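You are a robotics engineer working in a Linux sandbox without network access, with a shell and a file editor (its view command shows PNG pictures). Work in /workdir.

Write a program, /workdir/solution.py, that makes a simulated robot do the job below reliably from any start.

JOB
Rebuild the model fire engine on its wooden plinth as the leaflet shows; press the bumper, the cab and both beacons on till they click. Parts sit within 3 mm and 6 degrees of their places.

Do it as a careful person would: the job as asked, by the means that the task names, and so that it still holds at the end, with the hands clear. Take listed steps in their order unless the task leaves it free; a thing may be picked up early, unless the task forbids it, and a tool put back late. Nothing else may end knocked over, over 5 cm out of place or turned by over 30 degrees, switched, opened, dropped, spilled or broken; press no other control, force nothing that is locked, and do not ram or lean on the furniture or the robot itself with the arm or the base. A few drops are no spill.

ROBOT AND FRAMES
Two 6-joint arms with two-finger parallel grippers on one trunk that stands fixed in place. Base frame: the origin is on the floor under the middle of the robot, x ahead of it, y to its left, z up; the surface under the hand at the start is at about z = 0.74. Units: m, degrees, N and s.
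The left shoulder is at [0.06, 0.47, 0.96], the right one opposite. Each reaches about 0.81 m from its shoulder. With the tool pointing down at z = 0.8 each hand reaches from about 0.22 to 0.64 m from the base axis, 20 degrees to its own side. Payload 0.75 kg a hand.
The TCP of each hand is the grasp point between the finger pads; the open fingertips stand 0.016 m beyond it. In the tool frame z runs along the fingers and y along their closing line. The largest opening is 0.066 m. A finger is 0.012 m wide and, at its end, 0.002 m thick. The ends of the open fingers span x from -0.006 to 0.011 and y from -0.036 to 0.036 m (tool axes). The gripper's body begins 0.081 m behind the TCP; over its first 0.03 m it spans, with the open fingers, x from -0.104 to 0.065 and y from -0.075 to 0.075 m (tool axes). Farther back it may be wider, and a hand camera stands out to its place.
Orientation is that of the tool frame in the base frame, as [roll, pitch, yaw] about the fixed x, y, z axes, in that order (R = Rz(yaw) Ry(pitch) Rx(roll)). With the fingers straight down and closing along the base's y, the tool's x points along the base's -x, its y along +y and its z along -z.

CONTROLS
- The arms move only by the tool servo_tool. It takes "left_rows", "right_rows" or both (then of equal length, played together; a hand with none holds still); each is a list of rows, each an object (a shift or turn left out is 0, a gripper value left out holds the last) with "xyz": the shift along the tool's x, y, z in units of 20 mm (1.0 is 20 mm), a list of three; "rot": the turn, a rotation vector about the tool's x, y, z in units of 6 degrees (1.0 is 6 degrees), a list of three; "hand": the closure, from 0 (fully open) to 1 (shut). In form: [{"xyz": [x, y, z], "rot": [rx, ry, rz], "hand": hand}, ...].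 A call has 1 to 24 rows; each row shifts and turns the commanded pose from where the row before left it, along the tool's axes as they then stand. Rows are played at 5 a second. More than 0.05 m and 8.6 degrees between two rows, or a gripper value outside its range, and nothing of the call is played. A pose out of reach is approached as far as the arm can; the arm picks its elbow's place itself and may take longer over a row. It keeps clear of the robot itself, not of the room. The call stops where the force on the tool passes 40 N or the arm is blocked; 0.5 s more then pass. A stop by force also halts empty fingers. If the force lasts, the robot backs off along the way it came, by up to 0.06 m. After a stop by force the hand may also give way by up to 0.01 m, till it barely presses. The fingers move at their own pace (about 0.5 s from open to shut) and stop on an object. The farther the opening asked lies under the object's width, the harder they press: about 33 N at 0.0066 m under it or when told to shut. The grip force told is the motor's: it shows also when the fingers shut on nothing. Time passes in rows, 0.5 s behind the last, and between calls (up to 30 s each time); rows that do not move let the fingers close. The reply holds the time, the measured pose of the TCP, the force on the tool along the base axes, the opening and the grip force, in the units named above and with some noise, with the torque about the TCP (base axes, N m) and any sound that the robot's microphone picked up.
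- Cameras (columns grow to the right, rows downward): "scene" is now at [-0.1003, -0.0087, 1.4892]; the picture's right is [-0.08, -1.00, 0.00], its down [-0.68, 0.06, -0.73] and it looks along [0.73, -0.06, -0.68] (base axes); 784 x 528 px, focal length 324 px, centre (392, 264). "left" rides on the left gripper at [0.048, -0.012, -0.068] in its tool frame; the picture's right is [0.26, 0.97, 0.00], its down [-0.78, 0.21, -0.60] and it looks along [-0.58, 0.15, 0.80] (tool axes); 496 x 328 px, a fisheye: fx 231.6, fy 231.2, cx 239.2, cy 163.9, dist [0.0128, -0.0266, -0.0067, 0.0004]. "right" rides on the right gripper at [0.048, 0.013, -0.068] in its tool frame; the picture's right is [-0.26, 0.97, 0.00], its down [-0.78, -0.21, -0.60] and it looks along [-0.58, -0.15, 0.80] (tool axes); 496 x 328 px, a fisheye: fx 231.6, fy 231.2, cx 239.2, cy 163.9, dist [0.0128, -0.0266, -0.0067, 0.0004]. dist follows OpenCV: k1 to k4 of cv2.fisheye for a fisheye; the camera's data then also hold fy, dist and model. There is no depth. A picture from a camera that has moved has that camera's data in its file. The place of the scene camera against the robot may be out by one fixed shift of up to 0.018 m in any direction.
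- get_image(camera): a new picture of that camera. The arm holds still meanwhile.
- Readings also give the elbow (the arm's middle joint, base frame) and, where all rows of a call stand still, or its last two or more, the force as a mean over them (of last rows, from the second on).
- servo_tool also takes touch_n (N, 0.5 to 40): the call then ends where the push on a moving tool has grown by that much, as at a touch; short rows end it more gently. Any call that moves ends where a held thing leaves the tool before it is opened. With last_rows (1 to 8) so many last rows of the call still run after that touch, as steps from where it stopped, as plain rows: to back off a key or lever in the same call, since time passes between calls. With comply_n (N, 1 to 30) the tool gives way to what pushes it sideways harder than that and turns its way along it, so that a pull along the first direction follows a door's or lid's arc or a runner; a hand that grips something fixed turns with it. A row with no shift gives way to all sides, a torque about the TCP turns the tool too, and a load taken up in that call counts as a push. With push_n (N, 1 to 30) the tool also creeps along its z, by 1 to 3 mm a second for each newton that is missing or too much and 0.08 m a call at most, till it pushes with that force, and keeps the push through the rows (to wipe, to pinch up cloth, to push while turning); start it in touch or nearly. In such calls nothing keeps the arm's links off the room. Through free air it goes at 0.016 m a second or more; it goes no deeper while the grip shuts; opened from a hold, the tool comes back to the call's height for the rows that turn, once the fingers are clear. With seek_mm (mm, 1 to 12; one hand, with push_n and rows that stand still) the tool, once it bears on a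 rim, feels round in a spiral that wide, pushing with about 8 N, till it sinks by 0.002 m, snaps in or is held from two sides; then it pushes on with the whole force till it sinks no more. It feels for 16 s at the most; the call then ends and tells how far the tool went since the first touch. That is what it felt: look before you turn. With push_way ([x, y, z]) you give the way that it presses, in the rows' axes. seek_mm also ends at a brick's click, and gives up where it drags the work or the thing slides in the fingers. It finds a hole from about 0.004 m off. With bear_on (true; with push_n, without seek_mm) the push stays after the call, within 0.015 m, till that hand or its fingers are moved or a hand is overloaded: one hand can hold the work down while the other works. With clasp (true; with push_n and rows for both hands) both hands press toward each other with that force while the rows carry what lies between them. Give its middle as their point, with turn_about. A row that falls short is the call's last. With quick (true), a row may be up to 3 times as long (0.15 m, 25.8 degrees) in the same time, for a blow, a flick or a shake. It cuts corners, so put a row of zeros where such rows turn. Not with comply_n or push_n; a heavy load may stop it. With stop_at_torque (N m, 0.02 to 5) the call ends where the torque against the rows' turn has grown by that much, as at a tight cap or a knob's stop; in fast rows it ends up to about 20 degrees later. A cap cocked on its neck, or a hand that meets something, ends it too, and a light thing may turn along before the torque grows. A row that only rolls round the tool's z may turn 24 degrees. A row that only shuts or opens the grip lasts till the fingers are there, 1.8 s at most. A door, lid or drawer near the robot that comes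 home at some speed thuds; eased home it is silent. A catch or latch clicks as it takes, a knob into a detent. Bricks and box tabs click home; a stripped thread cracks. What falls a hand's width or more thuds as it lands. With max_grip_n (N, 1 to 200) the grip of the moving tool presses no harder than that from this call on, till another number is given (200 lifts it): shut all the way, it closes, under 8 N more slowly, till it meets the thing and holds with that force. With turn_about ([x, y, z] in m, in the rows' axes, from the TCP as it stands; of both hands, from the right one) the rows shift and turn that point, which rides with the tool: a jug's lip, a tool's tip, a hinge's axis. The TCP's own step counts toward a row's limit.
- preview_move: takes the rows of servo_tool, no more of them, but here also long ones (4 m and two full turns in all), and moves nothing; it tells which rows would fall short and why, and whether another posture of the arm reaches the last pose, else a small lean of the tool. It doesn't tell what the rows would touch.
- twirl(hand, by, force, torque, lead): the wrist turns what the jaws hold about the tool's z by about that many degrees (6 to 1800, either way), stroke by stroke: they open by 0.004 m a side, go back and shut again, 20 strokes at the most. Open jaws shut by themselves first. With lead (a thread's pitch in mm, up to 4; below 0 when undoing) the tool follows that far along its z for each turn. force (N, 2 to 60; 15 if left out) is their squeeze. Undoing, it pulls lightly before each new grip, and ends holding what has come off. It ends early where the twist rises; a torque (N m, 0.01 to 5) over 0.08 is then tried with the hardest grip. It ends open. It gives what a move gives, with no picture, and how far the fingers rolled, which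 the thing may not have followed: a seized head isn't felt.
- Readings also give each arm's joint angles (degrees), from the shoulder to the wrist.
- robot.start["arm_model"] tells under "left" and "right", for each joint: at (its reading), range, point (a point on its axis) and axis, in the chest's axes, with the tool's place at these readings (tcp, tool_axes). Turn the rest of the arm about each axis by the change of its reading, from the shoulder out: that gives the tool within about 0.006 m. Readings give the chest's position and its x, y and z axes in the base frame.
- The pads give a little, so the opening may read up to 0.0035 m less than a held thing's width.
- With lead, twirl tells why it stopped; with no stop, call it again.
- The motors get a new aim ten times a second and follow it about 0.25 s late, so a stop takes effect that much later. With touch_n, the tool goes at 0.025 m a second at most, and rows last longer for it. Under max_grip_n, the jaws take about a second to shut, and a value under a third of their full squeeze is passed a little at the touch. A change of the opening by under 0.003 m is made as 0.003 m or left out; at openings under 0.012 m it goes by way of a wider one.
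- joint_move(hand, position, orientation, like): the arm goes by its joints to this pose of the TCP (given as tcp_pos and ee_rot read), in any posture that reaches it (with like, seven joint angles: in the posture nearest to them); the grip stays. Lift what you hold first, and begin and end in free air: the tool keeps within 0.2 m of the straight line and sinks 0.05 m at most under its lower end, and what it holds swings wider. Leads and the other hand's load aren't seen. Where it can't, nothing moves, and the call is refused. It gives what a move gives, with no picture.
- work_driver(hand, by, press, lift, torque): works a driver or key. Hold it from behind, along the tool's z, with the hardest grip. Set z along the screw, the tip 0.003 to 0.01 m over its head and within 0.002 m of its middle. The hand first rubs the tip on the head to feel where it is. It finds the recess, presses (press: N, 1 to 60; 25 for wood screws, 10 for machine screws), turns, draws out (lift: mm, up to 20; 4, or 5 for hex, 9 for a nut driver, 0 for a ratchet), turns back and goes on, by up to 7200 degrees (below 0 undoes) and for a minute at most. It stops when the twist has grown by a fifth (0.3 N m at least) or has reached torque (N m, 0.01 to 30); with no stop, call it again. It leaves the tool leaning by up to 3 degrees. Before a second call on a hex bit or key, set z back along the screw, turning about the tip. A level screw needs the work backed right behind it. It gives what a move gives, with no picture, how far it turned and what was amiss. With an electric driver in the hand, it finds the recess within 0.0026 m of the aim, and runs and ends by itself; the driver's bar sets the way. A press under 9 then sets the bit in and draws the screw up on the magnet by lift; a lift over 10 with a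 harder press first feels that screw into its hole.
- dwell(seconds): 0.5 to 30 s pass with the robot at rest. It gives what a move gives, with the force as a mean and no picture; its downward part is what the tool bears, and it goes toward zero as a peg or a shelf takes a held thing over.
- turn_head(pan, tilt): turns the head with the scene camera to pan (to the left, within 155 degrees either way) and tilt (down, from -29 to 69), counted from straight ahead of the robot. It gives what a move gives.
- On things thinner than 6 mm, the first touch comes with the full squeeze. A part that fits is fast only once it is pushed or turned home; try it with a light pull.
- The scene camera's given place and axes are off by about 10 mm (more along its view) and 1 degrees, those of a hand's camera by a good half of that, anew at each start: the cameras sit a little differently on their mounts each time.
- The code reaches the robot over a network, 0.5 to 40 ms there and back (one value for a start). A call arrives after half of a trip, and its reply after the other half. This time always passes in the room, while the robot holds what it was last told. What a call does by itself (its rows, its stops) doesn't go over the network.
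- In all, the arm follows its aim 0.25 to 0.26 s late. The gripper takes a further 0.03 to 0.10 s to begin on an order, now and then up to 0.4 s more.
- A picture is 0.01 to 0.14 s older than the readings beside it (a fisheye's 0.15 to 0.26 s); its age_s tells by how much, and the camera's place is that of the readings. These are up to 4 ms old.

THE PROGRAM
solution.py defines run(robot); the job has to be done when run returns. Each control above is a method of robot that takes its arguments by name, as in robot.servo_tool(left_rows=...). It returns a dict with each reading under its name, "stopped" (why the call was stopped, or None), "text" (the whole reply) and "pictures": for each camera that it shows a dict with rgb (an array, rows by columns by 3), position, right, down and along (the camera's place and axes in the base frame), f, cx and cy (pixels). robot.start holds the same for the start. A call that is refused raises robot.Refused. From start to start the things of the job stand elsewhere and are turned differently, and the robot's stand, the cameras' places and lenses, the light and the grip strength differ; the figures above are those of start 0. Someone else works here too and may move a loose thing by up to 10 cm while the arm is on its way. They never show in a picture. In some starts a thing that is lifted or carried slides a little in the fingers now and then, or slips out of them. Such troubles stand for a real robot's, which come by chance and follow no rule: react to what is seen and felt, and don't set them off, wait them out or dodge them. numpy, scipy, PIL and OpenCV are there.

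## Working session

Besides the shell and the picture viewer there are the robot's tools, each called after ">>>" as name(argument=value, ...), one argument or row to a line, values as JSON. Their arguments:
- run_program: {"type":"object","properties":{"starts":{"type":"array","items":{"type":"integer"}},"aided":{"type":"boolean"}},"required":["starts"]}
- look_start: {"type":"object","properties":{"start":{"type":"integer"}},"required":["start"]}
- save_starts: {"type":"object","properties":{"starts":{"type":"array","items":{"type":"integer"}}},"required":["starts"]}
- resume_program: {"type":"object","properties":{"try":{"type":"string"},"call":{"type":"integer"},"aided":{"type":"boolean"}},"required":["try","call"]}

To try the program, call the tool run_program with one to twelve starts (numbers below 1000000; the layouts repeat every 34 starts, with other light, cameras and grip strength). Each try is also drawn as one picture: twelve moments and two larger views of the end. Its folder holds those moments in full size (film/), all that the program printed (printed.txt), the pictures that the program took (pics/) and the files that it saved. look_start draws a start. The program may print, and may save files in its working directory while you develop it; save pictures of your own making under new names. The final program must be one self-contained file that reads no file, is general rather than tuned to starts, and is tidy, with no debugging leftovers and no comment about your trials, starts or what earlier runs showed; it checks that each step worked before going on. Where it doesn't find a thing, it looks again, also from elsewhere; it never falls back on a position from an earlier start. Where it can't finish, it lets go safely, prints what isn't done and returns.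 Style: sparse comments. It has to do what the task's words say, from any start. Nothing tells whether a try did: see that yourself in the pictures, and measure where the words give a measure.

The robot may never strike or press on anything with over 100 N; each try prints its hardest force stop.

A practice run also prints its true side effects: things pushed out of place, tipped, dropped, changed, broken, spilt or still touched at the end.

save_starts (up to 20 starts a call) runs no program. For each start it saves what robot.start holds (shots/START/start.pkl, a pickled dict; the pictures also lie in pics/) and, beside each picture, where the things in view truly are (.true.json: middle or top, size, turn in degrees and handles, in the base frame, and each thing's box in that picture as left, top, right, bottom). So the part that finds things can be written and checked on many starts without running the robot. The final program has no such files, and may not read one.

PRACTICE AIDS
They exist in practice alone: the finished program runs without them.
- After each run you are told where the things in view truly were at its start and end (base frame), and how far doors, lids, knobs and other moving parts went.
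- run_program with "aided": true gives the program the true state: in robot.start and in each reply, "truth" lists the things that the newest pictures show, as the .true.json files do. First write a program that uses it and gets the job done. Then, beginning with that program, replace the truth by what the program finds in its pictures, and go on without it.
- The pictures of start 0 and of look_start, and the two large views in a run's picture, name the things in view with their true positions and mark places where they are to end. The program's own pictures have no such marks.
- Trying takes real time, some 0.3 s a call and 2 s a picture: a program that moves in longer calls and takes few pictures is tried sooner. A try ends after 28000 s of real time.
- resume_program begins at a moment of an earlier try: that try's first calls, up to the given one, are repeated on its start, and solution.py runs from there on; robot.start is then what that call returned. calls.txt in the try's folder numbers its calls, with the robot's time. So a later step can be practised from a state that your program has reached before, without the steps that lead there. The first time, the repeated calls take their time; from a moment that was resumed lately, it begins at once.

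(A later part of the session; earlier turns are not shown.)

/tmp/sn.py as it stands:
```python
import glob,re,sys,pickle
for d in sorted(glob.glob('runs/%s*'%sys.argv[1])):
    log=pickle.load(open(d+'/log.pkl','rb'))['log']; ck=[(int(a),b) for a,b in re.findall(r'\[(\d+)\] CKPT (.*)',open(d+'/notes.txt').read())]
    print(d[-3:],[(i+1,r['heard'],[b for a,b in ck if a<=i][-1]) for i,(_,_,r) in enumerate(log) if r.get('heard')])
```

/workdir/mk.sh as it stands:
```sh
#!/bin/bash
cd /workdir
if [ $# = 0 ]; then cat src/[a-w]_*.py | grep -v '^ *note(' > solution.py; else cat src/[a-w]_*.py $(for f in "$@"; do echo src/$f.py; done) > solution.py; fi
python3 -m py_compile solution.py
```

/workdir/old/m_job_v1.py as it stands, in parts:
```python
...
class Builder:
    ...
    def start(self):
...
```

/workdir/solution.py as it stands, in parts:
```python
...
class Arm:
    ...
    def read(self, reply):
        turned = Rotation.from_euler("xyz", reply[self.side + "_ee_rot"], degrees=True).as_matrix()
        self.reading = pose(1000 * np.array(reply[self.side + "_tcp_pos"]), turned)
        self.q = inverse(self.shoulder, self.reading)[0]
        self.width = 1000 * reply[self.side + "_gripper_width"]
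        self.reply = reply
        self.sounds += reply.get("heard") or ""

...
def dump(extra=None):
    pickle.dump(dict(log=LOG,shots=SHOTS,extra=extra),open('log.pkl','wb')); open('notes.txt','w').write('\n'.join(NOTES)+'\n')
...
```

```bash
cd /workdir; ./py /tmp/sn.py 046; ./py fin.py 046 | cut -c1-200; cp -r src /tmp/src_046; cat > wrap.py <<'EOF'
# wraps long lines of solution.py inside their brackets; the syntax tree must stay the same
import ast,io,tokenize,sys
LIMIT=120
src=open('solution.py').read(); want=ast.dump(ast.parse(src))
RANK={',':1,'for':0,'if':0.6,'else':0.6,'or':1.2,'and':1.4,'|':2,'&':2,'+':2,'-':2,'*':3.5,'/':3.5,'@':3.5,'<':2.5,'>':2.5}
def once(src,skip):
    lines=src.split('\n'); toks=list(tokenize.generate_tokens(io.StringIO(src).readline))
    for ln,line in enumerate(lines,1):
        if len(line)<=LIMIT or line in skip: continue
        stack=[]; cands=[]
        for k,t in enumerate(toks):
            if t.start[0]>ln: break
            if t.type==tokenize.OP and t.string in ')]}': stack.pop()
            if t.start[0]==ln and stack and t.string in RANK and t.type in(tokenize.OP,tokenize.NAME):
                o,hang=stack[-1]; col=t.end[1] if t.string==',' else t.start[1]
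                binary=t.string==',' or line[t.end[1]:t.end[1]+1]==' '
                head,tail=line[:col].rstrip(),line[col:].strip()
                if binary and head.strip() and tail and not hang and len(head)<=LIMIT and o.end[1]+len(tail)<=LIMIT:
                    # later lines must not hang on brackets that open in the tail
                    opened=0
                    for u in toks[k:]:
                        if u.start[0]>ln: break
                        if u.type==tokenize.OP: opened=max(0,opened+(u.string in '([{')-(u.string in ')]}'))
                    if not opened: cands.append((2.2*len(stack)+RANK[t.string]+(len(tail)<14)*2.5-len(head)/400,head,' '*o.end[1]+tail))
            if t.type==tokenize.OP and t.string in '([{': stack.append((t,toks[k+1].type==tokenize.NL))
        if not cands: skip.add(line); continue
        _,head,tail=min(cands); lines[ln-1:ln]=[head,tail]
        return '\n'.join(lines)
skip=set()
while (new:=once(src,skip)): src=new
assert ast.dump(ast.parse(src))==want
open('solution.py','w').write(src)
for l in src.split('\n'):
    if len(l)>LIMIT: print(l)
EOF
./mk.sh; cp solution.py /tmp/unwrapped.py; python3 wrap.py; diff /tmp/unwrapped.py solution.py | grep '^>' | cut -c3-
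```

```text
222 [(177, 'snap', 'press bumper'), (514, 'snap', 'press cab'), (555, 'snap', 'left beacon'), (615, 'snap', 'right beacon')]
223 [(208, 'snap', 'press bumper'), (636, 'snap', 'press cab'), (692, 'snap', 'left beacon'), (748, 'snap', 'right beacon')]
224 [(263, 'snap', 'press bumper'), (691, 'snap', 'press cab'), (745, 'snap', 'left beacon'), (802, 'snap', 'right beacon')]
225 [(188, 'snap', 'press bumper'), (716, 'snap', 'press cab'), (814, 'snap', 'press beacon'), (912, 'snap', 'press beacon')]
226 [(199, 'snap', 'press bumper'), (556, 'snap', 'press cab'), (601, 'snap', 'left beacon'), (661, 'snap', 'right beacon')]
227 [(229, 'snap', 'press bumper'), (585, 'snap', 'press cab'), (642, 'snap', 'left beacon'), (707, 'snap', 'right beacon')]
046_start222 16 snaps 4 maxerr 1.5 []
046_start223 16 snaps 4 maxerr 254.3 ['left beacon [-152.2 -182.9  -89.8] yaw 0 tilt 0']
046_start224 16 snaps 4 maxerr 1.8 []
046_start225 16 snaps 4 maxerr 1.7 []
046_start226 16 snaps 4 maxerr 2.0 []
046_start227 16 snaps 4 maxerr 2.0 []
        """Grasps on a part with this side up, with their widths and how poor they are. Each phase gives other slants."""
    """For poses that lie close together: the area that looks like the shape, less what doesn't, and the area in sight."""
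        """Moves the thing to its best fit, also trying from places beside it. Gives the share of its outline that is met."""
        """The picture with the depth of what is known, and evidence that tells each paint from the one that should be there."""
        view.depth[view.free], expected[view.free] = self.cast(pic.T[:3, 3], pic.ray(pic.pixels[view.free]) @ pic.T[:3, :3].T, [
            if np.hypot(*miss[:2]) < within and abs(miss[2]) < 1.5 * within and np.linalg.norm(offset(self.tool, goal)[3:]) < 0.7 * DEG:
        """Lowers a point gently through a narrow place that lies so high over its goal, to 'floor' or till it is held up.
        """Bears straight down on the spot, harder and harder and with a little rocking, till it clicks or the point slips off."""
        pic.T, pic.sure, pic.sightings, pic.opening = self.cal.camera(self.q), bool(sight), self.cal.sightings, self.width
        if plan.goal is None or np.linalg.norm(astray[3:]) > 6 * DEG or np.linalg.norm(apply(arm.load.place @ plan.grasp, PAD) - PAD) > 3:
        """Looks at a loose part again, and fits it by its outline and by its colours. Gives the picture and the likeness."""
        """How much better a picture suits a part on its seat than off it, how surely it is there, and its best place off the seat."""
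        return [(line, width, at + up * (top + 1.5 - at @ up), cost)
                for line, width, at, cost in grips if line @ up == 0]
        for (roll, yaw), (face, width, at, cost), drop in itertools.product(slants, self.grips_lying(up),
                                                                            (-1.5, 0, 1.5, 3)):
            frame = np.stack([np.cross(face, up), face, up],
                             1) @ rz(askew * DEG) @ rx(roll * DEG) @ ry(7.5 * shift[2] * DEG)
        return np.linalg.norm(offset(self.aligned(A, B),
                                     B)[3:]) > 25 * DEG or np.linalg.norm(apply(A - B, self.shape.middle)) > 5
                                                        for axis, width,
                                                        z in (("x", 21, 8.5), ("x", 3.6, 13), ("y", 3.6, 13))]),
                   mouths=[5.7], play=0.7, mistakes=[pose(R=rz(k * np.pi / 4)) for k in range(1, 8)]), "bumper",
     (0.1, -30.2, 10.9)),
                    mistakes=[pose((8.1, 0, 0)), pose((-8.1, 0, 0))],
                    weak=[("y", 15, (x, 0, 10.5)) for x in (-40, -25, 25, 40)]),
    ("main boom", Kind("main boom", main_boom_solids(), [("y", 15.8, [(0, 0, 7), (20, 0, 8), (-20, 0, 8)])],
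                       mouths=[12.3, 7.6],
    ("basket boom", Kind("basket boom", basket_boom_solids(),
                         [("y", 13.8, [(-20, 0, 6.5), (0, 0, 7.5), (-40, 0, 7.5)])],
    ("basket", Kind("basket", basket_solids(), [("y", 36, [(0, 0, 15), (0, 0, 20)]), ("x", 23.8, [(0, 0, 17)])], 2,
                    [6.8], play=0.7),
EASEL = Shape([(WHITE, np.array([(x, s * SHEET[1], z) for x, z in ((0, 0), SHEET[::2], (176, 0)) for s in (1, -1)]))],
              4)
KNUCKLE = [(BLACK, np.array([(x, y, z)
                             for x, z in ((18.9, -36), (25.8, -44), (28, -48), (31, -75), (-33, -75), (-19.6, -36))
            cost = 0.02 * np.abs(aside) + np.maximum(0.006 * slid,
                                                     -0.02 * slid) + 0.006 * angle / swing + 0.03 * np.sqrt(angle / DEG)
        merits = np.concatenate([self.match(pic, soft, some)
                                 for some in np.array_split(places, 20)]) - 0.5 * costs(places)
        k = np.argmax(matches + 0.4 * np.array([fit[2] for fit in fits]) - costs(np.array(guesses))
                      - far * (matches < 0.4))
    table = ~board & (np.abs(on_table[..., :2]) > BOARD).any(2) & ((on_table[..., :2] > FIELD[0])
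                                                                   & (on_table[..., :2] < FIELD[1])).all(2)
        moves = step * np.vstack([np.zeros(6),
                                  *(s * np.diag([1, 1, 0, 0, 0, 1 / shape.radius])[[0, 1, 5]] for s in (1, -1))])
        return -min(edges[:, 2].min() - TABLE,
                    *(thing.shape.distance(apply(inv(thing.T), edges), 1).min() for thing in self.things))
            if other is not thing and np.linalg.norm(eye + t * sight
                                                     - other.centre) < other.shape.radius + thing.shape.radius:
        return spot + UP * (300 - self.cast(spot + UP * 300, -UP[None],
                                            [(thing.shape, thing.T) for thing in self.things])[0][0])
        view, expected = self.unexplained(pic,
                                          [thing for thing in self.things if thing.kind]), np.full(pic.free.shape, TOP)
        usual = np.max([np.where(grown((expected == paint) | (expected == MIRROR), 2), logs[paint], -9)
                        for paint in LOOKS], 0)
        fits = [self.weigh(kind, [T for score, T in found[:16] if score > least], views)
                for kind, found in peaks.items()]
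                if fit.merit >= bar and all(gap_between(fit.shape, fit.T, other.shape, other.T, 1) > -2
                                            for other in found):
        tips += [turn(np.cross(UP, [*way, 0]) * a * DEG) for way in (away, length * np.sign(length @ away))
                 for a in range(1, 30)]
    return min(b.distance(apply(relative, a.probes), within).min(),
               a.distance(apply(inv(relative), b.probes), within).min())
    doubt = lever @ np.linalg.inv(spread(12, 1.2)) @ lever.T + np.linalg.inv(spread(np.array([40, 40, 0.1]),
                                                                                    np.array([0.01, 0.01, 5])))
    return fit_shape(Scene().board.shape, T, [(pic, np.eye(4), [])], np.linalg.inv(doubt),
                     (10, 7, 5, 3, 2, 2), most=500)[0]
    turns = carried @ Rotation.from_quat(rng.normal(size=(8000, 4))
                                         + np.outer(np.arange(8000) % 2, [0, 0, 0, 10])).as_matrix()
    centres = rng.choice(spots, len(turns)) + (turns @ (rng.uniform(-0.4, 0.4,
                                                                    (len(turns), 3, 1)) * shape.size[:, None]))[..., 0]
        turned = turns[best, None] @ Rotation.from_rotvec((moves[..., 3:]
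                                                           / arms).reshape(-1, 3)).as_matrix().reshape(count, 8, 3, 3)
        return np.array([apply(self.tool_at(q + d), point) - apply(self.tool_at(q), point)
                         for d in np.eye(6) * 1e-4]).T * 1e4
        cost = (upright * (lean / (30 * DEG)) ** 2 + (np.maximum(span - 540, 0) / 35) ** 2
                + 0.3 * (q[..., 5] / np.pi) ** 2
            self.read(self.robot.joint_move(hand=self.side, position=(self.told[:3, 3] / 1000).tolist(),
                                            orientation=angles.tolist()))
                self.read(self.robot.servo_tool(**{self.side + "_rows": [{"hand": 1}]})
                          | {"stopped": self.reply["stopped"]})
            count = int(1.3 * max(np.linalg.norm((corner - start)[:3, 3]) / pace,
                                  np.abs(q1 - q0).max() / (8 * DEG))) + 1
        count = int(max(np.linalg.norm((b - a)[:3, 3]) / 15,
                        np.abs(self.joints(b) - self.joints(a)).max() / (7 * DEG))) + 2
            if self.clear(a, b, margin) and all(self.clear(low, high, min(self.room(low) - 2, 4))
                                                for low, high in ((start, a), (goal, b))):
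            if dz == mouth + 2 and waits < 10 and (aside > 0.4 or askew > 0.7
                                                   or not mouth + 0.5 < height < mouth + 3.2):
            self.step(pose(UP * dz + arc * (dz - mouth) * (height > mouth - 1.5)) @ goal, point,
                      learn=dz > 1 and height < dz + 4.5)
            if not self.play(np.where(BIG, self.q + lead, start + hold) - sag(self.q)
                             + (rocking if sway else np.zeros((2, 6)))):
        if cheapest(costs, lambda a, s,
                    g: best_opening(scene, thing, T @ kind.spins[s], kind.grasps[g], kind.widths[g], 0.2), 300):
        gaps = heights + np.minimum((axes @ FINGER.corners.T).min(1) + axes[:, 1] * (widths + 5) / 2,
                                    (axes @ BODY.corners.T).min(1) - 4)
        costs = np.where(gaps > -0.5,
                         np.minimum(costs, cost + 2 * (1 + axes[:, 2]) + 0.3 * np.maximum(4 - gaps, 0) ** 2), costs)
    ways = [(up, T, cost) for up, held, cost in kind.turnings(upper_side(load.origin))
            for T in lay(kind.shape, held, spots)]
    found = cheapest(costs + holder.strain(poses @ grasp, 0.3)
                     + holder.strain(poses @ grasp + pose(UP * 35) - np.eye(4), 0), check, 9000)
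        grasps, widths, ranks = np.r_[grasps, [inv(holder.load.place)]], np.r_[widths,
                                                                               holder.load.width], np.r_[ranks, 0]
    return plan_transfer(arms, scene, thing, seat, shunned, holder, direct,
                         24) if spots < 24 and best[0].min() < np.inf else None
                    closer += filter(None, [self.view(thing.centre, max(115, kind.shape.radius + 50), tilt, closer,
                                                      across=thing.length / 2)])
        looked = [spot for i, spot in enumerate(self.clues)
                  if all(np.linalg.norm(spot - other) > 80 for other in self.clues[:i])]
                    and pic.shows(pic.project(thing.centre))
                    and pic.T[:3, 2] @ unit(thing.centre - pic.T[:3, 3]) > central]
        plans = [(plan_transfer(self.arms, self.scene, thing, seat, shunned,
                                direct=thing.lead > 0.1 or not ground(thing.centre)), thing)
                plan = attempt < 2 and (plan_transfer(self.arms, self.scene, arm.load.thing, self.seat(step),
                                                      holder=arm, direct=False)
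        moved = np.abs(apply(alone, thing.shape.corners)
                       - apply(thing.T, thing.shape.corners)).max() > 2 and not thing.kind.round
        margin = next((m for m in (16, 11, 7)
                       if self.scene.hand_gap(tool, min(arm.width + m, OPEN), [thing], 3) > 1.5), 4)
        T, _, share = self.scene.fit(chassis, chassis.pictures, rest_prior(chassis, 1.0, 0.4),
                                     reaches=(4, 3, 2), most=700)
            T, _, share = self.scene.fit(carrier, [pic], spread(np.array([0.5, 0.5, 0.1]), np.array([0.1, 0.1, 0.4])),
                                         reaches=(3, 2), most=500)
        lifts = [pose((0, 0, 0.8)), pose((0, 0, 7.3))] + [pose((0, 0, 4), ry(s / shape.size[0]))
                                                          for s in (10, -10) if shape.size[0] > 80]
            fits.append((share + red_match(shape, T, [pic])
                         + self.scene.favours(pic, thing, T, fits[0][2] if fits else T), seated, T))
        on, off = (max((fit for fit in fits if fit[1] == seated), key=lambda fit: fit[0],
                       default=(fits[0][0] - 1, seated, seat))
            if not (pic := self.view(thing.centre, max(110, thing.shape.radius + 30), 48, pictures,
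                                     across=thing.length)):
        costs, arm = min(((touch_strains(arm, tools), arm) for arm in self.arms),
                         key=lambda option: option[0].min() + option[1].parked)
            found = cheapest(costs,
                             lambda i: (0.3 * max(4 - self.scene.hand_gap(tools[i], 0, [thing], 4), 0) ** 2, 0), 400)
        print("Stopped: %s. Not done: %s." % (trouble,
                                              ", ".join(name for name, *_ in STEPS if name not in builder.built)))
```

```bash
cd /workdir && rm wrap.py; awk 'length>120 && $0 !~ /^ *note\(/ {print FILENAME":"FNR": "$0; getline; print "      +" $0}' src/[acdf]_*.py src/g_*.py src/e_fit.py | sed 's/src\///; s/: \+/: /'
```

```text
f_find.py:45: table = ~board & (np.abs(on_table[..., :2]) > BOARD).any(2) & ((on_table[..., :2] > FIELD[0]) & (on_table[..., :2] < FIELD[1])).all(2)
      +    board, table = grown(board, -2) & pic.free, grown(table, -2) & pic.free
f_find.py:143: """For poses that lie close together: the area that looks like the shape, less what doesn't, and the area in sight."""
      +    score = area = np.zeros(len(poses))
f_find.py:170: moves = step * np.vstack([np.zeros(6), *(s * np.diag([1, 1, 0, 0, 0, 1 / shape.radius])[[0, 1, 5]] for s in (1, -1))])
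      +        for _ in range(6):
g_scene.py:57: return -min(edges[:, 2].min() - TABLE, *(thing.shape.distance(apply(inv(thing.T), edges), 1).min() for thing in self.things))
      +
g_scene.py:74: if other is not thing and np.linalg.norm(eye + t * sight - other.centre) < other.shape.radius + thing.shape.radius:
      +                out.append((other.shape, other.T))
g_scene.py:92: """Moves the thing to its best fit, also trying from places beside it. Gives the share of its outline that is met."""
      +        T, _, share = self.fit(thing, pictures, prior, reaches=reaches)
g_scene.py:137: return spot + UP * (300 - self.cast(spot + UP * 300, -UP[None], [(thing.shape, thing.T) for thing in self.things])[0][0])
      +
g_scene.py:140: """The picture with the depth of what is known, and evidence that tells each paint from the one that should be there."""
      +        view, expected = self.unexplained(pic, [thing for thing in self.things if thing.kind]), np.full(pic.free.shape, TOP)
g_scene.py:143: view.depth[view.free], expected[view.free] = self.cast(pic.T[:3, 3], pic.ray(pic.pixels[view.free]) @ pic.T[:3, :3].T, [
      +            (thing.shape, thing.T) for thing in self.things if thing not in skip])
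g_scene.py:147: usual = np.max([np.where(grown((expected == paint) | (expected == MIRROR), 2), logs[paint], -9) for paint in LOOKS], 0)
      +        view.evidence = np.tanh((np.dstack([*logs[:ANY], logs[:ANY].max(0)]) - usual[..., None]) / 3)
g_scene.py:199: fits = [self.weigh(kind, [T for score, T in found[:16] if score > least], views) for kind, found in peaks.items()]
      +        return [champion(some, max(fit.area for fit in sum(fits, []))) for some in fits if some]
g_scene.py:224: if fit.merit >= bar and all(gap_between(fit.shape, fit.T, other.shape, other.T, 1) > -2 for other in found):
      +                    self.things.append(fit)
g_scene.py:255: tips += [turn(np.cross(UP, [*way, 0]) * a * DEG) for way in (away, length * np.sign(length @ away)) for a in range(1, 30)]
      +    points = (shape.probes - shape.middle) @ np.swapaxes(np.array(tips) @ R, 1, 2)
g_scene.py:273: return min(b.distance(apply(relative, a.probes), within).min(), a.distance(apply(inv(relative), b.probes), within).min())
      +
g_scene.py:296: doubt = lever @ np.linalg.inv(spread(12, 1.2)) @ lever.T + np.linalg.inv(spread(np.array([40, 40, 0.1]), np.array([0.01, 0.01, 5])))
      +    return fit_shape(Scene().board.shape, T, [(pic, np.eye(4), [])], np.linalg.inv(doubt), (10, 7, 5, 3, 2, 2), most=500)[0]
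g_stray.py:38: turns = carried @ Rotation.from_quat(rng.normal(size=(8000, 4)) + np.outer(np.arange(8000) % 2, [0, 0, 0, 10])).as_matrix()
      +    centres = rng.choice(spots, len(turns)) + (turns @ (rng.uniform(-0.4, 0.4, (len(turns), 3, 1)) * shape.size[:, None]))[..., 0]
g_stray.py:44: turned = turns[best, None] @ Rotation.from_rotvec((moves[..., 3:] / arms).reshape(-1, 3)).as_matrix().reshape(count, 8, 3, 3)
      +        shifted = centres[best, None] + moves[..., :3] @ turns[best].transpose(0, 2, 1)
```

```bash
cd /workdir && sed -n 36,46p src/f_find.py; echo ...; sed -n 52,57p src/g_scene.py; sed -n 68,75p src/g_scene.py; sed -n 134,149p src/g_scene.py; sed -n 253,256p src/g_scene.py; sed -n 30,48p src/g_stray.py; cat ed.py
```

```text
    looks = np.array(LOOKS[paint], np.float32)
    return sum((1 + (((colour - m[:3]) / m[3:]) ** 2).sum(-1) / 6) ** -4.5 / m[3:].prod() for m in looks)


def paint_evidence(pic):
    """For each pixel, from -1 to 1, how much more it looks like each paint (last: any) than like the bare table."""
    colour = (tints(pic) - pic.mat).astype(np.float32)
    on_board, on_table = pic.on_level(pic.pixels), pic.on_level(pic.pixels, TABLE)
    board = (np.abs(on_board[..., :2]) < BOARD).all(2)
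    table = ~board & (np.abs(on_table[..., :2]) > BOARD).any(2) & ((on_table[..., :2] > FIELD[0]) & (on_table[..., :2] < FIELD[1])).all(2)
    board, table = grown(board, -2) & pic.free, grown(table, -2) & pic.free
...
        return best

    def sunk(self, shape, T):
        """How deep the edges of the shape at T reach into the table or anything on it."""
        edges = apply(T, shape.probes)
        return -min(edges[:, 2].min() - TABLE, *(thing.shape.distance(apply(inv(thing.T), edges), 1).min() for thing in self.things))

    def screens(self, thing, eye):
        """The things that may stand between the eye and this one."""
        sight, out = thing.centre - eye, []
        for other in self.things[1:]:
            t = np.clip((other.centre - eye) @ sight / (sight @ sight), 0, 1)
            if other is not thing and np.linalg.norm(eye + t * sight - other.centre) < other.shape.radius + thing.shape.radius:
                out.append((other.shape, other.T))

    def top(self, spot):
        """The highest point of what stands at this spot."""
        return spot + UP * (300 - self.cast(spot + UP * 300, -UP[None], [(thing.shape, thing.T) for thing in self.things])[0][0])

    def against(self, pic, skip=()):
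        """The picture with the depth of what is known, and evidence that tells each paint from the one that should be there."""
        view, expected = self.unexplained(pic, [thing for thing in self.things if thing.kind]), np.full(pic.free.shape, TOP)
        view.depth = np.zeros(pic.free.shape, np.float32)
        view.depth[view.free], expected[view.free] = self.cast(pic.T[:3, 3], pic.ray(pic.pixels[view.free]) @ pic.T[:3, :3].T, [
            (thing.shape, thing.T) for thing in self.things if thing not in skip])
        colour = (tints(pic) - pic.mat).astype(np.float32)
        logs = np.log([likelihood(paint, colour) + 0.3 for paint in LOOKS])
        usual = np.max([np.where(grown((expected == paint) | (expected == MIRROR), 2), logs[paint], -9) for paint in LOOKS], 0)
        view.evidence = np.tanh((np.dstack([*logs[:ANY], logs[:ANY].max(0)]) - usual[..., None]) / 3)
        return view
        away = unit(np.maximum(beyond, 0) if beyond.min() > 0 else np.eye(2)[beyond.argmax()]) * np.sign(centre[:2])
        length = R[:2, (shape.size * np.linalg.norm(R[:2], axis=0)).argmax()]
        tips += [turn(np.cross(UP, [*way, 0]) * a * DEG) for way in (away, length * np.sign(length @ away)) for a in range(1, 30)]
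    points = (shape.probes - shape.middle) @ np.swapaxes(np.array(tips) @ R, 1, 2)

def tumble(kind, views, spots, carried, rng):
    """Throws the part at these spots, turned anyhow or much as it was carried, and lets the best throws creep uphill.

    Gives their poses, best first.
    """
    shape = kind.shape
    arms = np.sqrt(shape.size @ shape.size - shape.size ** 2) / 2
    turns = carried @ Rotation.from_quat(rng.normal(size=(8000, 4)) + np.outer(np.arange(8000) % 2, [0, 0, 0, 10])).as_matrix()
    centres = rng.choice(spots, len(turns)) + (turns @ (rng.uniform(-0.4, 0.4, (len(turns), 3, 1)) * shape.size[:, None]))[..., 0]
    scores = tumbled_scores(shape, turns, centres, views)
    for count, step in zip(np.geomspace(500, 60, 32).astype(int), np.geomspace(2 + shape.radius / 6, 0.7, 32)):
        best = np.argsort(-scores)[:count]
        moves = rng.normal(size=(count, 8, 6)) * step * (rng.random((count, 8, 6)) < 0.5) * np.arange(8)[:, None] / 5
        turned = turns[best, None] @ Rotation.from_rotvec((moves[..., 3:] / arms).reshape(-1, 3)).as_matrix().reshape(count, 8, 3, 3)
        shifted = centres[best, None] + moves[..., :3] @ turns[best].transpose(0, 2, 1)
        scores = tumbled_scores(shape, turned.reshape(-1, 3, 3), shifted.reshape(-1, 3), views).reshape(count, 8)
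        turns, centres, scores = (a[np.arange(count), scores.argmax(1)] for a in (turned, shifted, scores))
    return [pose(centres[i], turns[i]) @ pose(-shape.middle) for i in np.argsort(-scores)]
def _p(f): return '/workdir/src/'+f+('' if f.endswith('.py') else '.py')
def sub(f,a,b):
    s=open(_p(f)).read(); assert s.count(a)==1,(f,a,s.count(a)); open(_p(f),'w').write(s.replace(a,b))
def cut(f,a,b,new):
    s=open(_p(f)).read(); assert s.count(a)==1,(f,a,s.count(a)); i=s.index(a); j=s.index(b,i) if b else len(s); open(_p(f),'w').write(s[:i]+new+s[j:])
```

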